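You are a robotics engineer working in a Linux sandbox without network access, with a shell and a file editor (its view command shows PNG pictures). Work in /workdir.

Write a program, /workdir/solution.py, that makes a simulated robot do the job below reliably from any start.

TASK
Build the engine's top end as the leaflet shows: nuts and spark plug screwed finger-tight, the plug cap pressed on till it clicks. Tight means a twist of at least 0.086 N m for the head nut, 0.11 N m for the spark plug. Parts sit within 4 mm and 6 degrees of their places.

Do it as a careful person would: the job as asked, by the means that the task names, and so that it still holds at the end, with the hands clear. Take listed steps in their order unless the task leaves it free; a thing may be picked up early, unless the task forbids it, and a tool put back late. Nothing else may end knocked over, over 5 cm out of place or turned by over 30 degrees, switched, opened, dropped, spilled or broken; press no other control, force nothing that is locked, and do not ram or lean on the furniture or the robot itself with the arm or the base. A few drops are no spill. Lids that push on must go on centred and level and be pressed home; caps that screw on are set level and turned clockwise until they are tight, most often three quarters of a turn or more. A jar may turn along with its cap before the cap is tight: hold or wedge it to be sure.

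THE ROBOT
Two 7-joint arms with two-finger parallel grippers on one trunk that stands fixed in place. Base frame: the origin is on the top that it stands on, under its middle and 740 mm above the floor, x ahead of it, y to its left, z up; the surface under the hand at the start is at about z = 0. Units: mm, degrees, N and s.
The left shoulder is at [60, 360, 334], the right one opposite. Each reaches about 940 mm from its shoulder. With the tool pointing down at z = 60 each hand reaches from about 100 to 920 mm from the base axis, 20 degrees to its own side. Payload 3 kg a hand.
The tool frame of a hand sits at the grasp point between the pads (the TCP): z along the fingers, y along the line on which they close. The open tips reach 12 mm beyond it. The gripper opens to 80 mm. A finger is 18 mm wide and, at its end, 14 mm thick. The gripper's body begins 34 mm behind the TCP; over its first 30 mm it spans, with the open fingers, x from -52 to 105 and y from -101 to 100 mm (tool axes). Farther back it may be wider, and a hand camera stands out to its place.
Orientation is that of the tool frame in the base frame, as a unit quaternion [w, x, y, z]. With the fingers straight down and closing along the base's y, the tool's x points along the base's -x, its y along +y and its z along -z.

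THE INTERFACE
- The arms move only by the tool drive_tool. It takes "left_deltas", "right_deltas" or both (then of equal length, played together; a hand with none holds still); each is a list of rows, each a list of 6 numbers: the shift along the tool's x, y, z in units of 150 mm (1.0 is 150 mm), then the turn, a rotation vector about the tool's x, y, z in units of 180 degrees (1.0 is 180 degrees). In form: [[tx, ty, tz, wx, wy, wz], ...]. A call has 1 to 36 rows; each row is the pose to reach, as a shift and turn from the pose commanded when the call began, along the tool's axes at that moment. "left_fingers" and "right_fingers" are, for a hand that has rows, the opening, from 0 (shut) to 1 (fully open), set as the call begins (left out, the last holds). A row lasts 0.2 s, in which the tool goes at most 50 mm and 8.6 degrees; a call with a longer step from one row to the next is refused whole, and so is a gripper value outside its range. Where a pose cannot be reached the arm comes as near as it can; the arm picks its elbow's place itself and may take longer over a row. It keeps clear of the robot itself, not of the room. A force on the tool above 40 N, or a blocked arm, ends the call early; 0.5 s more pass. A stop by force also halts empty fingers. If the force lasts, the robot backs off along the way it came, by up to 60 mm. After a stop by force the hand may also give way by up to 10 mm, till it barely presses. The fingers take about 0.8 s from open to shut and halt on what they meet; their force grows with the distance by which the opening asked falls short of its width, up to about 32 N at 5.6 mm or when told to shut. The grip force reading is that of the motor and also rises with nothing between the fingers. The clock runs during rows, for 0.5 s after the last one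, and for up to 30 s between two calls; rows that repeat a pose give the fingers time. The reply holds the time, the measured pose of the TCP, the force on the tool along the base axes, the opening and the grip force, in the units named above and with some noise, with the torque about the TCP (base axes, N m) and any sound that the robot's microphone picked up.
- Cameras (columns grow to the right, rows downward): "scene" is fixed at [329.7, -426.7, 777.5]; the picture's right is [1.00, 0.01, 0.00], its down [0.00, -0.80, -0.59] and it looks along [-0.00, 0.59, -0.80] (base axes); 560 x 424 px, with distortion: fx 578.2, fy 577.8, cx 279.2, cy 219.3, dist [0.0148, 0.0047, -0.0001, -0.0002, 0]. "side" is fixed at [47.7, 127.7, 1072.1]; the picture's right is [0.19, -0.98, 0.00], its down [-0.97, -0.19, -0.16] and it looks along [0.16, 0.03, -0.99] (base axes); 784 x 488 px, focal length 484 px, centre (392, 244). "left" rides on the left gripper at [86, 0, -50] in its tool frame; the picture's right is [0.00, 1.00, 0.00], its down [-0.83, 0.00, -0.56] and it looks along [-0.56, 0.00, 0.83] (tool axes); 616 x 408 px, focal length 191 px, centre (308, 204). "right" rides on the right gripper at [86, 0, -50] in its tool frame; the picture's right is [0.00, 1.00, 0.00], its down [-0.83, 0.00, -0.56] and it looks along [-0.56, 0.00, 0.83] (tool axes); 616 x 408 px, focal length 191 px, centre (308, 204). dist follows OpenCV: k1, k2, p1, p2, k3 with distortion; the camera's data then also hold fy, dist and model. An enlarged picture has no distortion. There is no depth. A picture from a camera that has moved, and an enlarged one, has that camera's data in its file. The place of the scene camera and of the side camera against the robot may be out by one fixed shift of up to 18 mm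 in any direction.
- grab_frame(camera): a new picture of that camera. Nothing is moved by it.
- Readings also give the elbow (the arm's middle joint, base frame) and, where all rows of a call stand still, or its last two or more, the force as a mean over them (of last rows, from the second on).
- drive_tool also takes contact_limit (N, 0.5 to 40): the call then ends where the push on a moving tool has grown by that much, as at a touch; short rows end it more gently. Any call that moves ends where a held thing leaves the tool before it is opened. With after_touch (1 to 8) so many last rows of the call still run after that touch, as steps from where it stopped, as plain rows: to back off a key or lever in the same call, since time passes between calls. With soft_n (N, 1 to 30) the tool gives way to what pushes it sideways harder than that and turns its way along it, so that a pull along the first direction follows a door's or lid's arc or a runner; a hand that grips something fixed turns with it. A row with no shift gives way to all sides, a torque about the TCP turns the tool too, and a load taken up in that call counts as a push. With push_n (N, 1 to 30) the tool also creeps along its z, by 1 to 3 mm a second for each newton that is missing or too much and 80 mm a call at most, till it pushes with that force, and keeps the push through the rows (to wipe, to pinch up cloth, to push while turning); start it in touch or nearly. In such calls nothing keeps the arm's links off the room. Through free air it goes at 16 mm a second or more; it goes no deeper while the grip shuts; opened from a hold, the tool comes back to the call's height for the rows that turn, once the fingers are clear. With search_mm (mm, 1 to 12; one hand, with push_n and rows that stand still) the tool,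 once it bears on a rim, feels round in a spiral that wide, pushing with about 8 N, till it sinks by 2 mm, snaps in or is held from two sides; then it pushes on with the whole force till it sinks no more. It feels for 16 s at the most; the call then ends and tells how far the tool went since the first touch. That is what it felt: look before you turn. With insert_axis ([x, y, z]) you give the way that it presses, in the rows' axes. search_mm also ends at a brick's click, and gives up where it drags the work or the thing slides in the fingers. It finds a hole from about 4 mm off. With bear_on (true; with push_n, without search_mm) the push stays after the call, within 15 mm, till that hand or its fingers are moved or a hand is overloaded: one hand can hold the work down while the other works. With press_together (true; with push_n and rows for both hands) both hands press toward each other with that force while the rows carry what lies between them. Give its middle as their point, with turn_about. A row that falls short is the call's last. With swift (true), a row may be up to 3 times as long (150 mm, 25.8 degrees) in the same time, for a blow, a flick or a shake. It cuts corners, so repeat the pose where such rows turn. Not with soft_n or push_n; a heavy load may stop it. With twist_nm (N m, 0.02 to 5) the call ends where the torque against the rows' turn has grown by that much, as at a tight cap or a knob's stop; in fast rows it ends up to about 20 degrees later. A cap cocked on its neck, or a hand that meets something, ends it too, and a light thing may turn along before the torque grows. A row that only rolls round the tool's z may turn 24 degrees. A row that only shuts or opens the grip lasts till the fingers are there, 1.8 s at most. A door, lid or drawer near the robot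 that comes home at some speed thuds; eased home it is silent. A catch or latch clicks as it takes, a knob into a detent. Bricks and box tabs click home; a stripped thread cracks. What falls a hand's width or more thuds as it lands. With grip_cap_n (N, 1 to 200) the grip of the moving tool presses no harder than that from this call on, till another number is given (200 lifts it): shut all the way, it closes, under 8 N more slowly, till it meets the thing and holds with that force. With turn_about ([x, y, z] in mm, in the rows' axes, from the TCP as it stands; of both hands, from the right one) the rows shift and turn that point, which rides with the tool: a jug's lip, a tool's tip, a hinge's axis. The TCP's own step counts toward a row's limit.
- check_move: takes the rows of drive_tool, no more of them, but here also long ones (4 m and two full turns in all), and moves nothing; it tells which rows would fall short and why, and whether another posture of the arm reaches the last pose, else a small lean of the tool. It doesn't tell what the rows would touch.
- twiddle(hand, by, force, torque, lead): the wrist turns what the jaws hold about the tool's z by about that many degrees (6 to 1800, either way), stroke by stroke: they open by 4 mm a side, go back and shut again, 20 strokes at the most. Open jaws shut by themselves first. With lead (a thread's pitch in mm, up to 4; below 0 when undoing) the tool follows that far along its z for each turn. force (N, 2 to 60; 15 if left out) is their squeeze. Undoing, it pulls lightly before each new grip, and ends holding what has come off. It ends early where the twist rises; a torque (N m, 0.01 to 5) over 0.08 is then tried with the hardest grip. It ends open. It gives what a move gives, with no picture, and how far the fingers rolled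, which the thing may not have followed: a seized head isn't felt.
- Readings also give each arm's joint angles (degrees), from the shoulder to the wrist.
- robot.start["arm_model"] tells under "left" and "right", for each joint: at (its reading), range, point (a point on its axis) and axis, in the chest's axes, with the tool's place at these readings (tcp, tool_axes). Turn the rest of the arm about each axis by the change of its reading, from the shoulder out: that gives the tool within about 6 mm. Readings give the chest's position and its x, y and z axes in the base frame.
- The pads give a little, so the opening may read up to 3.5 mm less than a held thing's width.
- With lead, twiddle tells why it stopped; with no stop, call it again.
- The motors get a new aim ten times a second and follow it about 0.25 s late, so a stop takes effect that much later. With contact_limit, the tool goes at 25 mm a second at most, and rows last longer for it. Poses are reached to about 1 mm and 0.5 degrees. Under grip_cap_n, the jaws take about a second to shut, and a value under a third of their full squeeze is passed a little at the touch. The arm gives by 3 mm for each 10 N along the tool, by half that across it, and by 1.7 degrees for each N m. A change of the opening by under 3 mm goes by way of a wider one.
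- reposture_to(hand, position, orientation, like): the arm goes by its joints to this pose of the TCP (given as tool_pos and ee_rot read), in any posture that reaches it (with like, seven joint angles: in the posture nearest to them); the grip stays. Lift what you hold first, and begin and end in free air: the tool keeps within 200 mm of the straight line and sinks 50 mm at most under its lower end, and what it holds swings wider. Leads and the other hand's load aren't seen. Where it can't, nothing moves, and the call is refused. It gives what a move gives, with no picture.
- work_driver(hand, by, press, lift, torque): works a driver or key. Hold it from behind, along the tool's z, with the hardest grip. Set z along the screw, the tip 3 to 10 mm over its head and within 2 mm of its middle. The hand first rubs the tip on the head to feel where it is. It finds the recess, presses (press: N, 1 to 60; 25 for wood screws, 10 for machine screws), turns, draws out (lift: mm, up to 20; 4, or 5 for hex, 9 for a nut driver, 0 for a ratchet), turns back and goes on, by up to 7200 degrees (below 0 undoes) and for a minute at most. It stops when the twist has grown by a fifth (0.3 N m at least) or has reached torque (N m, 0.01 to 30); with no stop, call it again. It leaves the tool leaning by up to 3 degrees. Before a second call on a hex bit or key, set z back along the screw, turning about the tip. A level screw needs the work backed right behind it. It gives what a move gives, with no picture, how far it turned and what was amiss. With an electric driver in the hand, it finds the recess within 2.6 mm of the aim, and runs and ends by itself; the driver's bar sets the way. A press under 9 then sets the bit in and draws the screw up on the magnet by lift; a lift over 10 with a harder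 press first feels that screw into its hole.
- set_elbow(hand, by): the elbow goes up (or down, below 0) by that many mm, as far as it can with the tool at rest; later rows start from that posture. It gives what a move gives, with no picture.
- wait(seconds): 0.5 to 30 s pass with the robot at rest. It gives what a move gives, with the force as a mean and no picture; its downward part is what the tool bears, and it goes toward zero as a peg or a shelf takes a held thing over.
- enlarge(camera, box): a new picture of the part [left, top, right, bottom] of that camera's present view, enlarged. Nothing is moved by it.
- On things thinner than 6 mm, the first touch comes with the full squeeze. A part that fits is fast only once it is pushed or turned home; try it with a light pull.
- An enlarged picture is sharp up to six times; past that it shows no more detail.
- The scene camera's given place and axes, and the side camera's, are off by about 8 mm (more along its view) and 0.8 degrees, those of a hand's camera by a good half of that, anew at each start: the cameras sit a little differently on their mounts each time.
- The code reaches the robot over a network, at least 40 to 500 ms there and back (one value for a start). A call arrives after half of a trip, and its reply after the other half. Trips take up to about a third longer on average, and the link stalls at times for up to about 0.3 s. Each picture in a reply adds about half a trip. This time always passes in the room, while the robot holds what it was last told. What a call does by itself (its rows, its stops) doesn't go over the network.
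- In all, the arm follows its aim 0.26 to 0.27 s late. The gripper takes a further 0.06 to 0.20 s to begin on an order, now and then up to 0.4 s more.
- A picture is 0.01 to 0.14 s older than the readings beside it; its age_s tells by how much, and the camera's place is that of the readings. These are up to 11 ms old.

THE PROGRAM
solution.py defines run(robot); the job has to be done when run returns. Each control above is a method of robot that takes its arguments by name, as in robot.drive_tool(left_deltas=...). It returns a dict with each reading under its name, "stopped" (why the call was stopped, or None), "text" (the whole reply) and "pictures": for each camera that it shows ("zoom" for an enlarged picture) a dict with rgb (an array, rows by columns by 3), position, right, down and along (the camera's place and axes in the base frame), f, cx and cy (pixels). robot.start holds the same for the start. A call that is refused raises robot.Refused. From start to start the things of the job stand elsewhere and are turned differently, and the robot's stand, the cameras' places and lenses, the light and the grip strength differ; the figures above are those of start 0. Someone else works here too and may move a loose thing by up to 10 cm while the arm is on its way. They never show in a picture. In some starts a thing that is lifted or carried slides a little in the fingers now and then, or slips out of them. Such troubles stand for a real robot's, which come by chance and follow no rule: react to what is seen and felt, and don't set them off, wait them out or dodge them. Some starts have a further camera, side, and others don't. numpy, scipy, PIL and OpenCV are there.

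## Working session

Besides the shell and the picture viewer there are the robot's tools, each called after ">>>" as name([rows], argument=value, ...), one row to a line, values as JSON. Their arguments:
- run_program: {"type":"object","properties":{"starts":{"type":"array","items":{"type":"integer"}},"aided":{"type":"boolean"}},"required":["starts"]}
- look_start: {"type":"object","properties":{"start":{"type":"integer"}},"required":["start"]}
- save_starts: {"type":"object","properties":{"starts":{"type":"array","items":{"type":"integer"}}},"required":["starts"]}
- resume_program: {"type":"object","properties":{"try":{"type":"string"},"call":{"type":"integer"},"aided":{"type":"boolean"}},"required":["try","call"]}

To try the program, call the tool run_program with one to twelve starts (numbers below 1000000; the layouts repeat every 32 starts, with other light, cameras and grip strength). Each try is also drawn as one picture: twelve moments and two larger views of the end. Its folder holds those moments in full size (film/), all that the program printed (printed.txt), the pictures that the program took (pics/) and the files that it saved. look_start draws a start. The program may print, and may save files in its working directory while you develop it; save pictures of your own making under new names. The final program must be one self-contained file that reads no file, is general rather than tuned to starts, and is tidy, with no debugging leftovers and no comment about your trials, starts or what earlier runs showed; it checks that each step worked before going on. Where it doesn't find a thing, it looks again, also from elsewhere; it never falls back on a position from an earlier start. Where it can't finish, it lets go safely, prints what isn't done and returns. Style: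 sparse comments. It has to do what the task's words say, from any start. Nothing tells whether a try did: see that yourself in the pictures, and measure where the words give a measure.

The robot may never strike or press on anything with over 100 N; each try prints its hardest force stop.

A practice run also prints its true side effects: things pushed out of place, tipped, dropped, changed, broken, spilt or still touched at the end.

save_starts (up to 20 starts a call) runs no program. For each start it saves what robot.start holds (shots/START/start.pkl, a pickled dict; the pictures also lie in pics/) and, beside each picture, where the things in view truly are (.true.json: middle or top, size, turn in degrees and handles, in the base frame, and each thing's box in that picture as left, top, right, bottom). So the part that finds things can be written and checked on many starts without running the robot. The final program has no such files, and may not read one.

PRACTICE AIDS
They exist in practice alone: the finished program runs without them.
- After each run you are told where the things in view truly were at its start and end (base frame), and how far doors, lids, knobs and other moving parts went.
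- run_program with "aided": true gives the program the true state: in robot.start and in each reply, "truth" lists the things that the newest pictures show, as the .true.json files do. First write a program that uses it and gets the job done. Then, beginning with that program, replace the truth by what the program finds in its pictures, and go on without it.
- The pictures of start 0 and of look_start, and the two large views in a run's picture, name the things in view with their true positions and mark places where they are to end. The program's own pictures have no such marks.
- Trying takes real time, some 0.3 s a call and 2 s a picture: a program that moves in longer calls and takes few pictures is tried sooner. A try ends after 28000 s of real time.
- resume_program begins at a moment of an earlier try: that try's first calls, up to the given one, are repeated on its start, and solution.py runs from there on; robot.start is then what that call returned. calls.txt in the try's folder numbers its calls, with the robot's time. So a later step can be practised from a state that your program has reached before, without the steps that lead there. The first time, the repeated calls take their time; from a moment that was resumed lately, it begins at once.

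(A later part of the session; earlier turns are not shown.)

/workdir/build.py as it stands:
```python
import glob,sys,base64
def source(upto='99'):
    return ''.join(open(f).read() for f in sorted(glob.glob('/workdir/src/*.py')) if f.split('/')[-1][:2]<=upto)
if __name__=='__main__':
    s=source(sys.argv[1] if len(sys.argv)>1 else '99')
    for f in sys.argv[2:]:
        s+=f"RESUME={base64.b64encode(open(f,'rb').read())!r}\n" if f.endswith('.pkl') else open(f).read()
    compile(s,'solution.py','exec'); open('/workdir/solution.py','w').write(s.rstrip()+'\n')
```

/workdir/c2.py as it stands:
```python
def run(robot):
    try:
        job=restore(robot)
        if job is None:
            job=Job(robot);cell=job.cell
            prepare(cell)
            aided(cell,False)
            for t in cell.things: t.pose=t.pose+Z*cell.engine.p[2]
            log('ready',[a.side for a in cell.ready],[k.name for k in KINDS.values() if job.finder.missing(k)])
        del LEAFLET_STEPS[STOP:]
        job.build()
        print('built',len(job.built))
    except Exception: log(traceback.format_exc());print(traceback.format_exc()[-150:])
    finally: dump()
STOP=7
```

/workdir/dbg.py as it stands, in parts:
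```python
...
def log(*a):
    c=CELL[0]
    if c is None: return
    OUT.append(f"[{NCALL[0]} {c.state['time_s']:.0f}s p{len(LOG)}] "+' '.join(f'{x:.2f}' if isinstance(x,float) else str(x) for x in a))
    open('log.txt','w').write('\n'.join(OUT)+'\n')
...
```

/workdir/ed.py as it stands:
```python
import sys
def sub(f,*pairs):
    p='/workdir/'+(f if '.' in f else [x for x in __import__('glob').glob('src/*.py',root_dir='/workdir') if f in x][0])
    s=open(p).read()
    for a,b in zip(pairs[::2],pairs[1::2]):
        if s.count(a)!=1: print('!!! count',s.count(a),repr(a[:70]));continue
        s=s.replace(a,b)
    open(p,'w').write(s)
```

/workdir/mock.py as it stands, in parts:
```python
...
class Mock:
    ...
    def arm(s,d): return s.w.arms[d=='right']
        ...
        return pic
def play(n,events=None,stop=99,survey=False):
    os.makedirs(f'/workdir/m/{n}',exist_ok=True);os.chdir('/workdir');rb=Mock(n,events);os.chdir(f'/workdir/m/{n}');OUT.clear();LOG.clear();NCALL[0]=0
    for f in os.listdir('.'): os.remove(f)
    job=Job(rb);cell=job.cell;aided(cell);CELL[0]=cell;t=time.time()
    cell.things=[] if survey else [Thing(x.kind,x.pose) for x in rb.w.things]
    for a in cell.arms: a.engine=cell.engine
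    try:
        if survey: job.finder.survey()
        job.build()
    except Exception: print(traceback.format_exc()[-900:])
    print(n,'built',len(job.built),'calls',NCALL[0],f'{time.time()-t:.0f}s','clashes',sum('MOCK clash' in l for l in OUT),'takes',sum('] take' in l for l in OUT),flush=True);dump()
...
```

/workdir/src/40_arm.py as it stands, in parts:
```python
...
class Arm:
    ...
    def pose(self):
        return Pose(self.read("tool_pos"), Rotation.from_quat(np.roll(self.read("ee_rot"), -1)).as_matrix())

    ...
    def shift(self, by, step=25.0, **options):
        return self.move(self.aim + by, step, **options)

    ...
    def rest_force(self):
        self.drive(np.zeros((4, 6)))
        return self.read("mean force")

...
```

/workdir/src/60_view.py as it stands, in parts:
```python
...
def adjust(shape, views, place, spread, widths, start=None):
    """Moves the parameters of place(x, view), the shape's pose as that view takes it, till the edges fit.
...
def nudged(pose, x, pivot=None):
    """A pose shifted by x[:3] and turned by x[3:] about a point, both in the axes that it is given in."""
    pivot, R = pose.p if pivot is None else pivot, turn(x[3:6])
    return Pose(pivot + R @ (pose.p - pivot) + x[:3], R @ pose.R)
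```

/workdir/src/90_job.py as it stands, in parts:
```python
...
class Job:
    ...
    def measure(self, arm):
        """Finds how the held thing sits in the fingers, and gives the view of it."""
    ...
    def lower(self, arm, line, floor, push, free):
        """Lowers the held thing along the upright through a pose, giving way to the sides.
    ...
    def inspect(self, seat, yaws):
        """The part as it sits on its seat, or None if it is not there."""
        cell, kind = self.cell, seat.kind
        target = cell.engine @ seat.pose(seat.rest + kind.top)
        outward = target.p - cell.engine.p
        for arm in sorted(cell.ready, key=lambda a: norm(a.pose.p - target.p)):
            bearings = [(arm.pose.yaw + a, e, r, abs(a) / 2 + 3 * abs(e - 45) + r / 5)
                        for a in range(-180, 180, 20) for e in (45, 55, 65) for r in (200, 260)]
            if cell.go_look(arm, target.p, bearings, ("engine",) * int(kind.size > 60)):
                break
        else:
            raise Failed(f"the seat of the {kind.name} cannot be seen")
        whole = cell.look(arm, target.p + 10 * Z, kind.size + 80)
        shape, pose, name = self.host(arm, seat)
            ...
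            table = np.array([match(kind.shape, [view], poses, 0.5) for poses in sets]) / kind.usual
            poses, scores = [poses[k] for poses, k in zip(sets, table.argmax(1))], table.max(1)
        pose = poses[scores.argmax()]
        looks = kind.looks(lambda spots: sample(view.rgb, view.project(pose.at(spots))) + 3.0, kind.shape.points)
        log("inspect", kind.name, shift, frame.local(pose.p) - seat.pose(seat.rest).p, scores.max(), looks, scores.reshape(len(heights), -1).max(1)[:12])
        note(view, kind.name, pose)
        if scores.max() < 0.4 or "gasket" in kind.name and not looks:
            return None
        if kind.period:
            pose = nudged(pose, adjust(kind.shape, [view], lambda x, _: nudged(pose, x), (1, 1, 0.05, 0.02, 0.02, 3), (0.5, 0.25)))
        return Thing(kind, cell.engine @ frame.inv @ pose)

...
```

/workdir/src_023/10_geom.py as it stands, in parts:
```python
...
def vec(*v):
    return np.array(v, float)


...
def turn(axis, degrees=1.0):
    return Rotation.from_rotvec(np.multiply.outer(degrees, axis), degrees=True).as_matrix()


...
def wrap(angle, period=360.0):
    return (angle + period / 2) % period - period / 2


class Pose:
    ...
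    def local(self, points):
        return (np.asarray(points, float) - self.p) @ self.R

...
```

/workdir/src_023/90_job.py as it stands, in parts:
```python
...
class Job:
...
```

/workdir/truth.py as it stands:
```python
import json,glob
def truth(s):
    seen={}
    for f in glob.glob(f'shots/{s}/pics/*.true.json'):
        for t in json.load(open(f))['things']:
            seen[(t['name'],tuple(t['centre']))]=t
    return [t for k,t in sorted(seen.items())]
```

```bash
cd /workdir && cat > c3.py <<'E'
STOP=13
_insert=Job.insert;MAPPED=set()
def insert(self,arm,seat,line,stop):
    n=len(self.built)
    if n in (0,1,7,9,11,12) and n not in MAPPED:
        MAPPED.add(n);across=turn(Z,arm.pose.yaw);free=arm.rest_force();top=arm.engine.p[2]+seat.entry;res=[]
        def peck(o):
            last=(arm.pose@arm.held).p
            arm.shift((line.p+across@o-last)*vec(1,1,0))
            f=self.lower(arm,line+across@o,top-3.5,seat.push,free)-top
            d=across.T@((arm.pose@arm.held).p-line.p);res.append((d[0],d[1],f));F=across.T@(arm.force-free)
            log('map',o[:2],d[:2],f,F)
            arm.shift(Z*(top+4.5-(arm.pose@arm.held).p[2]))
            return f
        k=1.5 if n>=7 else 1
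        xs=k*vec(0,.6,-.6,1.2,-1.2,1.8,-1.8,2.4,-2.4);fs=np.array([peck(vec(x,0,0)) for x in xs])
        x=xs[fs<fs.min()+.7].mean()
        for y in k*vec(.5,-.5,1,-1,1.5,-1.5): peck(vec(x,y,0))
        self.measure(arm)
    return _insert(self,arm,seat,line,stop)
Job.insert=insert
_m2=Job.mount
def mount2(self,seat):
    if len(self.built) in (0,1,3,4,5,6,7,11,12):
        TAG[0]='absent';log('ABSENT',bool(self.inspect(seat,(0,15,30,45) if seat.pitch else seat.yaws[:1])))
    _m2(self,seat)
Job.mount=mount2
E
sed -i "s/^def play(/if os.environ.get('HOOK'): exec(open('\/workdir\/'+os.environ['HOOK']).read())\ndef play(/" mock.py
(HOOK=c3.py timeout 560 python3 mock.py 2 & timeout 560 python3 mock.py 25; wait); grep -v "confirm\|before\|checkpoint\|truth\| map " m/2/log.txt | cut -c1-180 | sed -n 28,200p | grep -v "in hand\|host\|gripped"
```

```text
25 built 13 calls 497 87s clashes 1 takes 13
2 built 13 calls 1360 137s clashes 67 takes 13
[75 74s p4] MOCK clash drive left 9.11 -5.06 [320.58  70.78 120.99]
[80 79s p4] MOCK clash drive left 11.27 -3.27 [319.01  68.96 126.29]
[81 80s p4] MOCK clash drive left 11.27 -3.68 [319.01  68.96 125.19]
[82 81s p4] MOCK clash drive left 11.27 -4.09 [319.01  68.96 124.09]
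[83 82s p4] MOCK clash drive left 11.27 -4.84 [319.01  68.96 122.09]
[84 83s p4] MOCK clash drive left 11.27 -5.25 [319.01  68.96 120.99]
[90 89s p4] MOCK clash drive left 8.59 -3.24 [320.97  71.23 125.19]
[91 90s p4] MOCK clash drive left 8.59 -3.64 [320.97  71.23 124.09]
[92 91s p4] MOCK clash drive left 8.59 -4.36 [320.97  71.23 122.09]
[93 92s p4] MOCK clash drive left 8.59 -4.76 [320.97  71.23 120.99]
[98 97s p4] MOCK clash drive left 11.82 -3.12 [318.62  68.51 126.29]
[99 98s p4] MOCK clash drive left 11.82 -3.53 [318.62  68.51 125.19]
[100 99s p4] MOCK clash drive left 11.82 -3.95 [318.62  68.51 124.09]
[101 100s p4] MOCK clash drive left 11.82 -4.70 [318.62  68.51 122.09]
[102 101s p4] MOCK clash drive left 11.82 -5.12 [318.62  68.51 120.99]
[109 108s p4] MOCK clash drive left 8.08 -3.35 [321.36  71.69 124.09]
[110 109s p4] MOCK clash drive left 8.08 -4.06 [321.36  71.69 122.09]
[111 110s p4] MOCK clash drive left 8.08 -4.45 [321.36  71.69 120.99]
[117 116s p4] MOCK clash drive left 12.37 -3.39 [318.22  68.05 125.19]
[118 117s p4] MOCK clash drive left 12.37 -3.80 [318.22  68.05 124.09]
[119 118s p4] MOCK clash drive left 12.37 -4.56 [318.23  68.05 122.09]
[120 119s p4] MOCK clash drive left 12.37 -4.98 [318.22  68.05 120.99]
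[127 126s p4] MOCK clash drive left 10.18 -3.24 [319.42  70.2  124.09]
[128 127s p4] MOCK clash drive left 10.18 -3.97 [319.42  70.2  122.09]
[129 128s p4] MOCK clash drive left 10.18 -4.38 [319.42  70.2  120.99]
[135 134s p4] MOCK clash drive left 9.97 -3.12 [320.17  69.54 125.19]
[136 135s p4] MOCK clash drive left 9.97 -3.52 [320.17  69.54 124.09]
[137 136s p4] MOCK clash drive left 9.97 -4.25 [320.17  69.54 122.09]
[138 137s p4] MOCK clash drive left 9.97 -4.65 [320.17  69.54 120.99]
[146 145s p4] MOCK clash drive left 9.96 -3.56 [319.04  70.52 122.09]
[147 146s p4] MOCK clash drive left 9.96 -3.97 [319.04  70.52 120.99]
[153 152s p4] MOCK clash drive left 9.77 -3.10 [320.55  69.22 125.19]
[154 153s p4] MOCK clash drive left 9.77 -3.49 [320.55  69.22 124.09]
[155 154s p4] MOCK clash drive left 9.77 -4.21 [320.55  69.22 122.09]
[156 155s p4] MOCK clash drive left 9.77 -4.61 [320.55  69.22 120.99]
[164 163s p4] MOCK clash drive left 9.75 -3.15 [318.66  70.85 122.09]
[165 164s p4] MOCK clash drive left 9.75 -3.55 [318.66  70.85 120.99]
[171 170s p4] MOCK clash drive left 9.59 -3.06 [320.93  68.89 125.19]
[172 171s p4] MOCK clash drive left 9.59 -3.45 [320.93  68.89 124.09]
[173 172s p4] MOCK clash drive left 9.59 -4.17 [320.93  68.89 122.09]
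[174 173s p4] MOCK clash drive left 9.59 -4.56 [320.93  68.89 120.99]
[183 182s p5] MOCK clash drive left 10.06 -3.38 [319.77  69.85 122.09]
[184 183s p5] MOCK clash drive left 10.06 -5.20 [319.77  69.85 117.09]
[185 184s p5] MOCK clash drive left 10.06 -8.08 [319.77  69.85 109.09]
[186 185s p5] MOCK clash drive left 9.19 -11.11 [319.77  69.85 100.58]
[186 186s p5] lowered 0 -0.52 [0. 0. 0.] [ 0.  0. -0.] [0. 0. 3.]
[187 186s p5] MOCK clash drive left 1.71 -11.63 [319.77  69.85  99.09]
[196 196s p6] inspect reed valve [ 0.49 -0.2  -0.27] [-1.  -0.5  0. ] 1.51 True [1.21 1.51 1.47 1.4  1.34 1.15 0.79 0.61 0.56 0.5  0.46 0.33]
[198 198s p7] inspect dowel [-0.   -0.08  0.04] [ 0.  0. -1.] 0.00 True [0. 0. 0. 0. 0. 0. 0. 0. 0. 0. 0. 0.]
[198 198s p7] ABSENT False
[198 198s p7] ===== dowel real 21 cpu 16
[198 198s p7] take dowel right 0 [ 0.  0. 16.] 24 [-111.  -13.    0.] 0.00
[369 369s p11] lowered 0 -0.00 [0. 0. 0.] [ 0.  0. -0.] [0. 0. 0.]
[376 376s p12] inspect dowel [ 0.2  -0.05 -0.08] [0. 0. 0.] 1.00 True [0. 1. 0. 0. 0. 0. 0. 0. 0. 0. 0. 0.]
[376 376s p12] ===== dowel real 29 cpu 23
[376 376s p12] take dowel right 0 [ 0.   0.  21.5] 24 [100. -62.   0.] 0.00
[406 406s p15] lowered 0 -0.00 [0. 0. 0.] [-0.  0. -0.] [0. 0. 0.]
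[412 412s p16] inspect dowel [-0.05 -0.09 -0.01] [0. 0. 0.] 1.00 True [0. 1. 0. 0. 0. 0. 0. 0. 0. 0. 0. 0.]
[414 414s p17] inspect base gasket [-0.35 -0.18  0.12] [-0.5  1.  -1. ] 0.22 False [ 0.22  0.19  0.19  0.15  0.08  0.   -0.03 -0.03 -0.06 -0.05 -0.08 -0.13]
[414 414s p17] ABSENT False
[414 414s p17] ===== base gasket real 35 cpu 28
[414 414s p17] take base gasket left -10 [  0. -28.   9.] 77 [-75. 245.  18.] 0.00
[447 447s p20] lowered 0 -0.00 [0. 0. 0.] [-0.  0. -0.] [0. 0. 0.]
[454 454s p21] inspect base gasket [-0.01 -0.02 -0.01] [-0.5 -1.   1. ] 0.95 True [0.92 0.95 0.95 0.92 0.76 0.5  0.27 0.13 0.06 0.07 0.05 0.01]
[459 459s p22] inspect barrel [-0.79 -0.15  0.25] [-1.   0.5 33. ] 0.07 True [-0.06 -0.05 -0.05 -0.06 -0.08 -0.09 -0.09 -0.09 -0.1  -0.1  -0.1  -0.1 ]
[459 459s p22] ABSENT False
[459 459s p22] ===== barrel real 43 cpu 35
[459 459s p22] take barrel right 0 [ 0.  0. 68.] 80 [ 83.54 153.31   0.  ] 0.00
[502 502s p25] lowered 0 -0.50 [0. 0. 0.] [ 0. -0. -0.] [0.   0.   7.21]
[503 502s p25] MOCK clash drive right -1.56 39.25 [320.   154.51 165.47]
[509 509s p26] inspect barrel [-0.75 -0.51  0.4 ] [ 1.   0.5 -1. ] 0.89 True [ 0.89  0.82  0.69  0.57  0.35  0.16  0.05  0.   -0.03 -0.03 -0.05 -0.07]
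[514 514s p27] inspect head gasket [ 0.02 -0.28 -0.1 ] [ 0.5  0.  -1. ] 0.68 False [ 0.68  0.61  0.56  0.5   0.39  0.26  0.16  0.09  0.04  0.01 -0.03 -0.06]
[514 514s p27] ABSENT False
[514 514s p27] ===== head gasket real 49 cpu 40
[514 514s p27] take head gasket right 0 [  0. -28.   9.] 77 [-75. 145.  18.] 0.00
[543 543s p30] lowered 0 -0.00 [0. 0. 0.] [ 0.  0. -0.] [0. 0. 0.]
[550 550s p31] inspect head gasket [ 0.65 -0.13 -0.27] [-1.  0.  0.] 1.05 True [1.01 1.05 1.02 0.97 0.76 0.49 0.31 0.19 0.15 0.13 0.11 0.1 ]
[552 552s p32] inspect head [ 0.52 -0.54 -0.31] [ 1. -1.  6.] 0.13 True [0.09 0.1  0.11 0.11 0.11 0.12 0.13 0.13 0.12 0.11 0.1  0.08]
[552 552s p32] ABSENT False
[552 552s p32] ===== head real 58 cpu 47
[552 552s p32] take head left 0 [ 0.  0. 17.] 80 [ 38. 289.   0.] 0.00
[595 595s p35] lowered 0 -0.65 [0. 0. 0.] [ 0.  0. -0.] [0.   0.   4.71]
[601 601s p36] inspect head [ 0.58 -0.5  -0.32] [0.5 1.  1. ] 1.01 True [0.83 0.96 1.01 1.   0.96 0.89 0.78 0.66 0.57 0.49 0.4  0.36]
[605 605s p37] inspect nut [ 0.16 -0.1  -0.03] [0.5 1.  1. ] 0.39 True [ 0.18  0.28  0.39  0.32  0.26  0.21  0.12 -0.   -0.1  -0.13 -0.06]
[605 605s p37] ABSENT False
[605 605s p37] ===== nut real 69 cpu 55
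[605 605s p37] take nut right 0 [ 0.  0. 17.] 27 [-158. -102.    0.] 0.00
[764 764s p41] lowered 0 -0.21 [0. 0. 0.] [-0.02 -0.01 -0.  ] [0.   0.   3.93]
[765 765s p41] twiddle 1800 the twist rose 192.79 [-22.24  21.73 209.96] [0.   0.   3.93]
[768 768s p42] inspect nut [-0.08  0.03  0.  ] [ 1. -1.  0.] 1.49 True [1.21 1.49 1.44 1.17 0.9  0.68 0.4  0.14 0.1  0.17 0.26]
[768 768s p42] ===== nut real 79 cpu 63
[768 768s p42] take nut left 0 [ 0.  0. 17.] 27 [-128. -353.    0.] 0.00
[796 796s p45] lowered 0 0.12 [0. 0. 0.] [ 0. -0. -0.] [0.   0.   3.44]
[797 797s p45] twiddle 1800 the twist rose 193.12 [ 21.56 -23.11 209.99] [0.   0.   3.44]
[803 803s p46] inspect nut [-0.03 -0.56 -0.14] [0.5 0.  2. ] 1.48 True [1.05 1.43 1.46 1.48 1.4  1.02 0.7  0.42 0.2  0.25 0.34]
[803 803s p46] ===== nut real 86 cpu 68
[803 803s p46] take nut right 0 [ 0.  0. 17.] 27 [ -95. -129.    0.] 0.00
[962 962s p50] lowered 0 -0.00 [0. 0. 0.] [-0. -0. -0.] [0.   0.   4.22]
[963 963s p50] twiddle 1800 the twist rose 193.00 [-24.11 -24.81 209.99] [0.   0.   4.22]
[969 969s p51] inspect nut [-0.15 -0.03  0.07] [0.5 0.  2. ] 1.44 True [1.   1.33 1.44 1.44 1.43 1.21 0.84 0.54 0.29 0.16 0.24]
[969 969s p51] ===== nut real 96 cpu 74
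[969 969s p51] take nut left 0 [ 0.  0. 17.] 27 [ -84. -386.    0.] 0.00
[997 997s p54] lowered 0 0.06 [0. 0. 0.] [ 0. -0. -0.] [0.  0.  2.6]
[998 998s p54] twiddle 1800 the twist rose 193.06 [ 21.65  21.92 209.98] [0.  0.  2.6]
[1004 1004s p55] inspect nut [-0.04 -0.2   0.11] [0.5 0.  2. ] 1.47 True [1.17 1.45 1.46 1.47 1.35 0.94 0.57 0.26 0.   0.09 0.17]
[1006 1006s p56] inspect spark plug [-0.1  -0.02  0.06] [-0.5  0.5  2. ] 0.38 True [0.34 0.32 0.31 0.38 0.38 0.37 0.35 0.34 0.29 0.24 0.2  0.19]
[1006 1006s p56] ABSENT False
[1006 1006s p56] ===== spark plug real 108 cpu 81
[1006 1006s p56] take spark plug right 0 [ 0.  0. 49.] 26 [  18. -222.    0.] 0.00
[1173 1173s p60] lowered 0 -0.46 [0. 0. 0.] [-0. -0. -0.] [0.   0.   4.67]
[1174 1174s p60] twiddle 1800 the twist rose 180.14 [ -1.     0.63 229.55] [0.   0.   4.67]
[1182 1182s p61] inspect spark plug [-0.16 -0.63  0.36] [-1.  1.  0.] 1.35 True [1.32 1.35 1.17 0.87 0.6  0.55 0.55 0.52 0.53 0.53 0.47 0.38]
[1184 1184s p62] inspect plug cap [-0.03 -0.7   0.16] [-1.  1.  2.] 0.20 False [ 0.19  0.14  0.18  0.2   0.17  0.14  0.12  0.1   0.07  0.03 -0.   -0.05]
[1184 1184s p62] ABSENT False
[1184 1184s p62] ===== plug cap real 126 cpu 91
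[1184 1184s p62] take plug cap right 0 [ 0.  0. 40.] 33 [ 105. -116.    0.] 0.00
[1352 1352s p66] lowered 0 -0.36 [0. 0. 0.] [ 0. -0. -0.] [0.  0.  4.4]
[1353 1353s p66] press [0.  0.  7.4] [ -1.32   0.76 216.24] None
[1354 1354s p66] press [ 0.   0.  10.4] [ -1.32   0.76 216.24] snap
[1360 1360s p67] inspect plug cap [ 0.51 -0.63  0.41] [-1.  1. -1.] 0.84 True [0.84 0.56 0.45 0.37 0.44 0.51 0.54 0.55 0.54 0.48 0.42 0.39]
```

```bash
cd /workdir && python3 - <<'E'
from ed import sub
sub('90_','''        if kind.period:
            pose = nudged(pose, adjust(kind.shape, [view], lambda x, _: nudged(pose, x), (1, 1, 0.05, 0.02, 0.02, 3), (0.5, 0.25)))
''','''        high = frame.local(pose.p)[2] - seat.rest
        if high < 3.5:
            pose -= high * Z
        if kind.period:
            pose = nudged(pose, adjust(kind.shape, [view], lambda x, _: nudged(pose, x), (1, 1, 0.02, 0.02, 0.02, 3), (1, 0.5, 0.25)))
            log("  sits", frame.local(pose.p) - seat.pose(seat.rest).p, wrap(pose.yaw - frame.yaw, 90))
''','''        outward = target.p - cell.engine.p
''','')
E
python3 build.py 99 dbg.py c2.py c3.py
```

```text
(no output)
```

>>> run_program(starts=[2,3,7,26,17,21,23,24,25], aided=true)

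```text
start 2: the program ran to its end; ended at 1367 s after 1044 calls; force stops 0; side effects: none; picture: runs/024_start2/film.png
truly, at the start (base frame, mm): hollow dowel middle [209.0, 142.0, 8.0], turned -69.0 degrees; hollow dowel middle [420.0, 93.0, 8.0], turned 122.0 degrees; base gasket middle [245.0, 400.0, 19.0], turned -90.0 degrees; head gasket middle [245.0, 300.0, 19.0], turned -90.0 degrees; cylinder barrel middle [392.0, 305.0, 33.0], turned -74.0 degrees; cylinder head middle [358.0, 444.0, 12.0], turned -25.0 degrees; reed valve middle [77.0, -189.0, 25.0], turned -17.0 degrees; head nut middle [225.0, 26.0, 9.0], turned -32.0 degrees; head nut middle [192.0, -198.0, 9.0], turned 111.0 degrees; head nut middle [236.0, -231.0, 9.0], turned 16.0 degrees; head nut middle [162.0, 53.0, 9.0], turned 130.0 degrees; spark plug middle [338.0, -67.0, 36.0], turned -43.0 degrees; plug cap middle [425.0, 39.0, 25.0], turned -132.0 degrees; top end leaflet middle [592.0, 76.0, 133.0], turned -96.0 degrees
truly, at the end (base frame, mm): hollow dowel middle [297.0, 132.0, 101.0], turned -6.0 degrees; base gasket middle [320.0, 155.0, 101.0], turned -90.0 degrees; head gasket middle [320.0, 155.0, 168.0], turned -90.0 degrees; cylinder barrel middle [308.0, 155.0, 135.0], turned -90.0 degrees; cylinder head middle [321.0, 155.0, 181.0], turned 90.0 degrees; reed valve middle [320.0, 70.0, 79.0], turned 90.0 degrees; head nut middle [297.0, 178.0, 202.0], turned -19.0 degrees; head nut middle [343.0, 132.0, 205.0], turned -90.0 degrees; head nut middle [236.0, -231.0, 9.0], turned 16.0 degrees; head nut middle [162.0, 53.0, 9.0], turned 130.0 degrees; spark plug middle [338.0, -67.0, 36.0], turned -43.0 degrees; plug cap middle [425.0, 39.0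, 25.0], turned -132.0 degrees; top end leaflet middle [592.0, 76.0, 133.0], turned -96.0 degrees
the barrel slipped out of the fingers
the nut does not come tight
Failed: the left arm was stopped: stopped (left hand): the arm was blocked (forearm on something outside); the commanded pose is now the measured one

start 3: the program ran to its end; ended at 1696 s after 1434 calls; force stops 3, the hardest at 43 N; side effects: te nut is still touched; picture: runs/024_start3/film.png
truly, at the start (base frame, mm): hollow dowel middle [228.0, 193.0, 8.0], turned 112.0 degrees; hollow dowel middle [62.0, 80.0, 8.0], turned 19.0 degrees; base gasket middle [245.0, 400.0, 19.0], turned -90.0 degrees; head gasket middle [245.0, 300.0, 19.0], turned -90.0 degrees; cylinder barrel middle [417.0, 170.0, 33.0], turned -107.0 degrees; cylinder head middle [440.0, 321.0, 12.0], turned 165.0 degrees; reed valve middle [438.0, -74.0, 25.0], turned -18.0 degrees; head nut middle [144.0, 198.0, 9.0], turned 160.0 degrees; head nut middle [211.0, -185.0, 9.0], turned -62.0 degrees; head nut middle [426.0, 22.0, 9.0], turned -79.0 degrees; head nut middle [140.0, 51.0, 9.0], turned 107.0 degrees; spark plug middle [393.0, -209.0, 36.0], turned -65.0 degrees; plug cap middle [316.0, -58.0, 25.0], turned 145.0 degrees; top end leaflet middle [622.0, 59.0, 133.0], turned -88.0 degrees
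truly, at the end (base frame, mm): hollow dowel middle [297.0, 178.0, 101.0], turned -24.0 degrees; hollow dowel middle [297.0, 132.0, 101.0], turned -154.0 degrees; base gasket middle [321.0, 155.0, 101.0], turned -90.0 degrees; head gasket middle [321.0, 155.0, 168.0], turned 90.0 degrees; cylinder barrel middle [308.0, 155.0, 135.0], turned -90.0 degrees; cylinder head middle [320.0, 156.0, 181.0], turned -90.0 degrees; reed valve middle [320.0, 70.0, 79.0], turned -90.0 degrees; head nut middle [243.0, 155.0, 7.0], turned 156.0 degrees; head nut middle [297.0, 178.0, 207.0], turned 128.0 degrees; head nut middle [426.0, 22.0, 9.0], turned -79.0 degrees; head nut middle [140.0, 51.0, 9.0], turned 107.0 degrees; spark plug middle [393.0, -209.0, 36.0], turned -65.0 degrees; plug cap middle [316.0, -58.0, 25.0], turned 145.0 degrees; top end leaflet middle [622.0, 59.0, 133.0], turned -88.0 degrees
the dowel does not go in
the dowel does not go in
the nut slipped out of the fingers
the nut was not gripped
the nut was not gripped
the nut was not gripped
the nut does not come tight
topped (left hand): the force on the tool passed its limit at 43 N (the readings are from after the stop); the commanded pose is now the measured one

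start 7: the program ran to its end; ended at 2404 s after 1446 calls; force stops 5, the hardest at 40 N; side effects: none; picture: runs/024_start7/film.png
truly, at the start (base frame, mm): hollow dowel middle [422.0, 177.0, 8.0], turned -104.0 degrees; hollow dowel middle [414.0, 148.0, 8.0], turned 20.0 degrees; base gasket middle [245.0, 400.0, 19.0], turned -90.0 degrees; head gasket middle [245.0, 300.0, 19.0], turned -90.0 degrees; cylinder barrel middle [162.0, 161.0, 33.0], turned 167.0 degrees; cylinder head middle [412.0, 339.0, 12.0], turned 4.0 degrees; reed valve middle [148.0, -117.0, 25.0], turned 0.0 degrees; head nut middle [180.0, 56.0, 9.0], turned 54.0 degrees; head nut middle [128.0, 50.0, 9.0], turned -113.0 degrees; head nut middle [255.0, -9.0, 9.0], turned 33.0 degrees; head nut middle [233.0, -143.0, 9.0], turned -33.0 degrees; spark plug middle [334.0, 13.0, 36.0], turned 68.0 degrees; plug cap middle [174.0, -208.0, 25.0], turned 3.0 degrees; top end leaflet middle [602.0, 138.0, 133.0], turned -89.0 degrees
truly, at the end (base frame, mm): hollow dowel middle [297.0, 178.0, 101.0], turned 67.0 degrees; hollow dowel middle [297.0, 132.0, 101.0], turned 169.0 degrees; base gasket middle [320.0, 155.0, 101.0], turned -89.0 degrees; head gasket middle [319.0, 155.0, 168.0], turned 90.0 degrees; cylinder barrel middle [308.0, 155.0, 135.0], turned -90.0 degrees; cylinder head middle [319.0, 155.0, 181.0], turned 90.0 degrees; reed valve middle [320.0, 70.0, 79.0], turned -90.0 degrees; head nut middle [297.0, 178.0, 202.0], turned -18.0 degrees; head nut middle [343.0, 132.0, 202.0], turned -8.0 degrees; head nut middle [297.0, 132.0, 202.0], turned -29.0 degrees; head nut middle [343.0, 178.0, 202.0], turned -16.0 degrees; spark plug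 middle [319.0, 155.0, 217.0], turned 7.0 degrees; plug cap middle [319.0, 155.0, 240.0], turned 119.0 degrees; top end leaflet middle [602.0, 138.0, 133.0], turned -89.0 degrees
the spark plug does not come tight
built 13

start 26: the program ran to its end; ended at 1819 s after 1270 calls; force stops 3, the hardest at 40 N; side effects: te nut is still touched; picture: runs/024_start26/film.png
truly, at the start (base frame, mm): hollow dowel middle [173.0, 226.0, 8.0], turned 127.0 degrees; hollow dowel middle [236.0, -177.0, 8.0], turned -12.0 degrees; base gasket middle [245.0, 400.0, 19.0], turned -90.0 degrees; head gasket middle [245.0, 300.0, 19.0], turned -90.0 degrees; cylinder barrel middle [365.0, 316.0, 33.0], turned -90.0 degrees; cylinder head middle [366.0, 458.0, 12.0], turned 90.0 degrees; reed valve middle [471.0, 164.0, 25.0], turned 177.0 degrees; head nut middle [315.0, -21.0, 9.0], turned 124.0 degrees; head nut middle [184.0, -43.0, 9.0], turned -13.0 degrees; head nut middle [284.0, -232.0, 9.0], turned 130.0 degrees; head nut middle [298.0, -157.0, 9.0], turned -93.0 degrees; spark plug middle [284.0, -94.0, 36.0], turned 36.0 degrees; plug cap middle [136.0, 69.0, 25.0], turned -23.0 degrees; top end leaflet middle [623.0, 181.0, 133.0], turned -89.0 degrees
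truly, at the end (base frame, mm): base gasket middle [320.0, 155.0, 101.0], turned -90.0 degrees; head gasket middle [320.0, 155.0, 168.0], turned 90.0 degrees; cylinder barrel middle [308.0, 155.0, 135.0], turned -90.0 degrees; cylinder head middle [321.0, 155.0, 181.0], turned -90.0 degrees; reed valve middle [320.0, 70.0, 79.0], turned 91.0 degrees; head nut middle [204.0, 276.0, 7.0], turned 127.0 degrees; head nut middle [297.0, 178.0, 202.0], turned -7.0 degrees; head nut middle [343.0, 132.0, 202.0], turned 23.0 degrees; head nut middle [297.0, 132.0, 208.0], turned 76.0 degrees; spark plug middle [284.0, -94.0, 36.0], turned 36.0 degrees; plug cap middle [136.0, 69.0, 25.0], turned -23.0 degrees; top end leaflet middle [623.0, 181.0, 133.0], turned -89.0 degrees
the reed valve was not gripped
the dowel does not go in
the nut does not come tight
the nut does not come tight
topped (left hand): the force on the tool passed its limit at 40 N (the readings are from after the stop); the commanded pose is now the measured one

start 17: the program ran to its end; ended at 807 s after 690 calls; force stops 0; side effects: none; picture: runs/024_start17/film.png
truly, at the start (base frame, mm): hollow dowel middle [195.0, 85.0, 8.0], turned -3.0 degrees; hollow dowel middle [443.0, 46.0, 8.0], turned -14.0 degrees; base gasket middle [245.0, 400.0, 19.0], turned -90.0 degrees; head gasket middle [245.0, 300.0, 19.0], turned -90.0 degrees; cylinder barrel middle [364.0, 290.0, 33.0], turned 2.0 degrees; cylinder head middle [432.0, 449.0, 12.0], turned -63.0 degrees; reed valve middle [276.0, -257.0, 25.0], turned -7.0 degrees; head nut middle [96.0, -160.0, 9.0], turned 70.0 degrees; head nut middle [208.0, 142.0, 9.0], turned 142.0 degrees; head nut middle [195.0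, -20.0, 9.0], turned -108.0 degrees; head nut middle [90.0, 72.0, 9.0], turned 7.0 degrees; spark plug middle [382.0, 30.0, 36.0], turned 28.0 degrees; plug cap middle [164.0, 29.0, 25.0], turned -154.0 degrees; top end leaflet middle [596.0, 137.0, 133.0], turned -86.0 degrees
truly, at the end (base frame, mm): hollow dowel middle [297.0, 132.0, 101.0], turned -20.0 degrees; base gasket middle [320.0, 155.0, 101.0], turned -90.0 degrees; head gasket middle [321.0, 154.0, 168.0], turned 89.0 degrees; cylinder barrel middle [309.0, 155.0, 135.0], turned -90.0 degrees; cylinder head middle [432.0, 449.0, 12.0], turned -63.0 degrees; reed valve middle [320.0, 70.0, 79.0], turned 90.0 degrees; head nut middle [96.0, -160.0, 9.0], turned 70.0 degrees; head nut middle [208.0, 142.0, 9.0], turned 142.0 degrees; head nut middle [195.0, -20.0, 9.0], turned -108.0 degrees; head nut middle [90.0, 72.0, 9.0], turned 7.0 degrees; spark plug middle [382.0, 30.0, 36.0], turned 28.0 degrees; plug cap middle [164.0, 29.0, 25.0], turned -154.0 degrees; top end leaflet middle [596.0, 137.0, 133.0], turned -86.0 degrees
no hand gets at the head gasket
no hand gets at the head gasket
no hand gets at the head gasket
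no hand gets at the head gasket
no hand gets at the head gasket
le "solution.py", line 1708, in mount
    raise Failed(f"the {kind.name} could not be fitted")
<run_path>.Failed: the head gasket could not be fitted

start 21: the program ran to its end; ended at 1648 s after 1325 calls; force stops 4, the hardest at 50 N; side effects: te nut is still touched; picture: runs/024_start21/film.png
truly, at the start (base frame, mm): hollow dowel middle [328.0, -108.0, 8.0], turned -101.0 degrees; hollow dowel middle [240.0, -56.0, 8.0], turned -52.0 degrees; base gasket middle [245.0, 400.0, 19.0], turned -90.0 degrees; head gasket middle [245.0, 300.0, 19.0], turned -90.0 degrees; cylinder barrel middle [401.0, 306.0, 33.0], turned -169.0 degrees; cylinder head middle [466.0, 451.0, 12.0], turned -85.0 degrees; reed valve middle [208.0, 98.0, 25.0], turned 83.0 degrees; head nut middle [116.0, 122.0, 9.0], turned -71.0 degrees; head nut middle [412.0, 161.0, 9.0], turned -45.0 degrees; head nut middle [276.0, -78.0, 9.0], turned 9.0 degrees; head nut middle [319.0, -235.0, 9.0], turned -16.0 degrees; spark plug middle [243.0, -143.0, 36.0], turned -93.0 degrees; plug cap middle [458.0, -25.0, 25.0], turned 122.0 degrees; top end leaflet middle [623.0, 148.0, 133.0], turned -88.0 degrees
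truly, at the end (base frame, mm): hollow dowel middle [297.0, 178.0, 101.0], turned 57.0 degrees; hollow dowel middle [297.0, 132.0, 101.0], turned -24.0 degrees; base gasket middle [319.0, 154.0, 101.0], turned -92.0 degrees; head gasket middle [320.0, 154.0, 168.0], turned 90.0 degrees; cylinder barrel middle [308.0, 156.0, 135.0], turned -92.0 degrees; cylinder head middle [320.0, 155.0, 181.0], turned 89.0 degrees; reed valve middle [320.0, 70.0, 79.0], turned 89.0 degrees; head nut middle [297.0, 178.0, 202.0], turned -24.0 degrees; head nut middle [412.0, 161.0, 9.0], turned -45.0 degrees; head nut middle [343.0, 132.0, 202.0], turned -7.0 degrees; head nut middle [297.0, 132.0, 208.0], turned 10.0 degrees; spark plug middle [243.0, -143.0, 36.0], turned -93.0 degrees; plug cap middle [458.0, -25.0, 25.0], turned 122.0 degrees; top end leaflet middle [623.0, 148.0, 133.0], turned -88.0 degrees
the barrel does not go in
the nut slipped out of the fingers
the nut does not come tight
topped (left hand): the force on the tool passed its limit at 50 N (the readings are from after the stop); the commanded pose is now the measured one

start 23: the program ran to its end; ended at 1813 s after 1233 calls; force stops 0; side effects: none; picture: runs/024_start23/film.png
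truly, at the start (base frame, mm): hollow dowel middle [278.0, -115.0, 8.0], turned -173.0 degrees; hollow dowel middle [161.0, 21.0, 8.0], turned 171.0 degrees; base gasket middle [245.0, 400.0, 19.0], turned -90.0 degrees; head gasket middle [245.0, 300.0, 19.0], turned -90.0 degrees; cylinder barrel middle [372.0, 365.0, 33.0], turned -113.0 degrees; cylinder head middle [254.0, 507.0, 12.0], turned 105.0 degrees; reed valve middle [447.0, 163.0, 25.0], turned -15.0 degrees; head nut middle [208.0, 229.0, 9.0], turned -99.0 degrees; head nut middle [218.0, 95.0, 9.0], turned -160.0 degrees; head nut middle [60.0, -192.0, 9.0], turned -62.0 degrees; head nut middle [205.0, -104.0, 9.0], turned 19.0 degrees; spark plug middle [150.0, 116.0, 36.0], turned 77.0 degrees; plug cap middle [186.0, -169.0, 25.0], turned -138.0 degrees; top end leaflet middle [614.0, 108.0, 133.0], turned -91.0 degrees; damper leaflet middle [584.0, -515.0, 133.0], turned -90.0 degrees; scrap tray middle [325.0, -355.0, 15.0], turned -90.0 degrees
truly, at the end (base frame, mm): base gasket middle [320.0, 155.0, 101.0], turned 0.0 degrees; head gasket middle [320.0, 156.0, 168.0], turned 90.0 degrees; cylinder barrel middle [308.0, 155.0, 135.0], turned -90.0 degrees; cylinder head middle [254.0, 507.0, 12.0], turned 105.0 degrees; reed valve middle [320.0, 71.0, 79.0], turned -90.0 degrees; head nut middle [208.0, 229.0, 9.0], turned -99.0 degrees; head nut middle [218.0, 95.0, 9.0], turned -160.0 degrees; head nut middle [60.0, -192.0, 9.0], turned -62.0 degrees; head nut middle [205.0, -104.0, 9.0], turned 19.0 degrees; spark plug middle [150.0, 116.0, 36.0], turned 77.0 degrees; plug cap middle [186.0, -169.0, 25.0], turned -138.0 degrees; top end leaflet middle [614.0, 108.0, 133.0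], turned -91.0 degrees; scrap tray middle [325.0, -355.0, 15.0], turned -90.0 degrees
the base gasket was not found
the base gasket was not found
the base gasket was not found
no hand gets at the head gasket
no hand gets at the head gasket
no hand gets at the head gasket
no hand gets at the head gasket
no hand gets at the head gasket
le "solution.py", line 1708, in mount
    raise Failed(f"the {kind.name} could not be fitted")
<run_path>.Failed: the head gasket could not be fitted

start 24: the program ran to its end; ended at 2939 s after 1660 calls; force stops 0; side effects: none; picture: runs/024_start24/film.png
truly, at the start (base frame, mm): hollow dowel middle [434.0, 168.0, 8.0], turned 89.0 degrees; hollow dowel middle [464.0, 38.0, 8.0], turned -44.0 degrees; base gasket middle [245.0, 400.0, 19.0], turned -90.0 degrees; head gasket middle [245.0, 300.0, 19.0], turned -90.0 degrees; cylinder barrel middle [136.0, 64.0, 33.0], turned -73.0 degrees; cylinder head middle [425.0, 364.0, 12.0], turned -56.0 degrees; reed valve middle [278.0, -183.0, 25.0], turned 37.0 degrees; head nut middle [330.0, -94.0, 9.0], turned -125.0 degrees; head nut middle [220.0, 188.0, 9.0], turned -147.0 degrees; head nut middle [331.0, -7.0, 9.0], turned 60.0 degrees; head nut middle [271.0, -40.0, 9.0], turned -18.0 degrees; spark plug middle [387.0, 248.0, 36.0], turned -164.0 degrees; plug cap middle [466.0, 123.0, 25.0], turned 123.0 degrees; top end leaflet middle [608.0, 84.0, 133.0], turned -94.0 degrees
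truly, at the end (base frame, mm): hollow dowel middle [297.0, 178.0, 101.0], turned -33.0 degrees; hollow dowel middle [297.0, 132.0, 101.0], turned 21.0 degrees; base gasket middle [320.0, 156.0, 101.0], turned -90.0 degrees; head gasket middle [319.0, 155.0, 168.0], turned -179.0 degrees; cylinder barrel middle [308.0, 155.0, 135.0], turned -90.0 degrees; cylinder head middle [321.0, 154.0, 181.0], turned -90.0 degrees; reed valve middle [320.0, 70.0, 79.0], turned 90.0 degrees; head nut middle [297.0, 178.0, 202.0], turned 28.0 degrees; head nut middle [297.0, 132.0, 202.0], turned -71.0 degrees; head nut middle [343.0, 132.0, 202.0], turned -24.0 degrees; head nut middle [269.0, -95.0, 7.0], turned -52.0 degrees; spark plug middle [387.0, 248.0, 36.0], turned -164.0 degrees; plug cap middle [466.0, 123.0, 25.0], turned 123.0 degrees; top end leaflet middle [608.0, 84.0, 133.0], turned -94.0 degrees
no hand gets at the dowel on its seat
no hand gets at the dowel on its seat
the base gasket was not gripped
the base gasket was not found
the nut slipped out of the fingers
the nut does not come tight
the nut was not gripped
no hand gets at the nut
no hand gets at the nut
no hand gets at the nut
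no hand gets at the nut
no hand gets at the nut
no hand gets at the nut
^^^
  File "solution.py", line 1708, in mount
    raise Failed(f"the {kind.name} could not be fitted")
<run_path>.Failed: the nut could not be fitted

start 25: the program ran to its end; ended at 552 s after 483 calls; force stops 0; side effects: none; picture: runs/024_start25/film.png
truly, at the start (base frame, mm): hollow dowel middle [326.0, -241.0, 8.0], turned -133.0 degrees; hollow dowel middle [402.0, 78.0, 8.0], turned -75.0 degrees; base gasket middle [245.0, 400.0, 19.0], turned -90.0 degrees; head gasket middle [245.0, 300.0, 19.0], turned -90.0 degrees; cylinder barrel middle [136.0, 174.0, 33.0], turned 152.0 degrees; cylinder head middle [361.0, 373.0, 12.0], turned 39.0 degrees; reed valve middle [240.0, -96.0, 25.0], turned -39.0 degrees; head nut middle [435.0, -14.0, 9.0], turned -117.0 degrees; head nut middle [260.0, -243.0, 9.0], turned 86.0 degrees; head nut middle [268.0, -40.0, 9.0], turned -117.0 degrees; head nut middle [233.0, -30.0, 9.0], turned -56.0 degrees; spark plug middle [214.0, -156.0, 36.0], turned -23.0 degrees; plug cap middle [319.0, -128.0, 25.0], turned 166.0 degrees; top end leaflet middle [579.0, 218.0, 133.0], turned -93.0 degrees; damper leaflet middle [584.0, -515.0, 133.0], turned -90.0 degrees
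truly, at the end (base frame, mm): hollow dowel middle [297.0, 178.0, 101.0], turned 16.0 degrees; hollow dowel middle [297.0, 132.0, 101.0], turned -171.0 degrees; base gasket middle [416.0, 147.0, 4.0], turned -164.0 degrees; head gasket middle [245.0, 300.0, 19.0], turned -90.0 degrees; cylinder barrel middle [136.0, 174.0, 33.0], turned 152.0 degrees; cylinder head middle [361.0, 373.0, 12.0], turned 39.0 degrees; reed valve middle [320.0, 70.0, 79.0], turned -90.0 degrees; head nut middle [435.0, -14.0, 9.0], turned -117.0 degrees; head nut middle [260.0, -243.0, 9.0], turned 86.0 degrees; head nut middle [268.0, -40.0, 9.0], turned -117.0 degrees; head nut middle [233.0, -30.0, 9.0], turned -56.0 degrees; spark plug middle [214.0, -156.0, 36.0], turned -23.0 degrees; plug cap middle [319.0, -128.0, 25.0], turned 166.0 degrees; top end leaflet middle [579.0, 218.0, 133.0], turned -93.0 degrees; damper leaflet middle [584.0, -515.0, 133.0], turned -90.0 degrees
the base gasket slipped out of the fingers
no hand gets at the base gasket
no hand gets at the base gasket
no hand gets at the base gasket
no hand gets at the base gasket
no hand gets at the base gasket
le "solution.py", line 1708, in mount
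    raise Failed(f"the {kind.name} could not be fitted")
<run_path>.Failed: the base gasket could not be fitted
```

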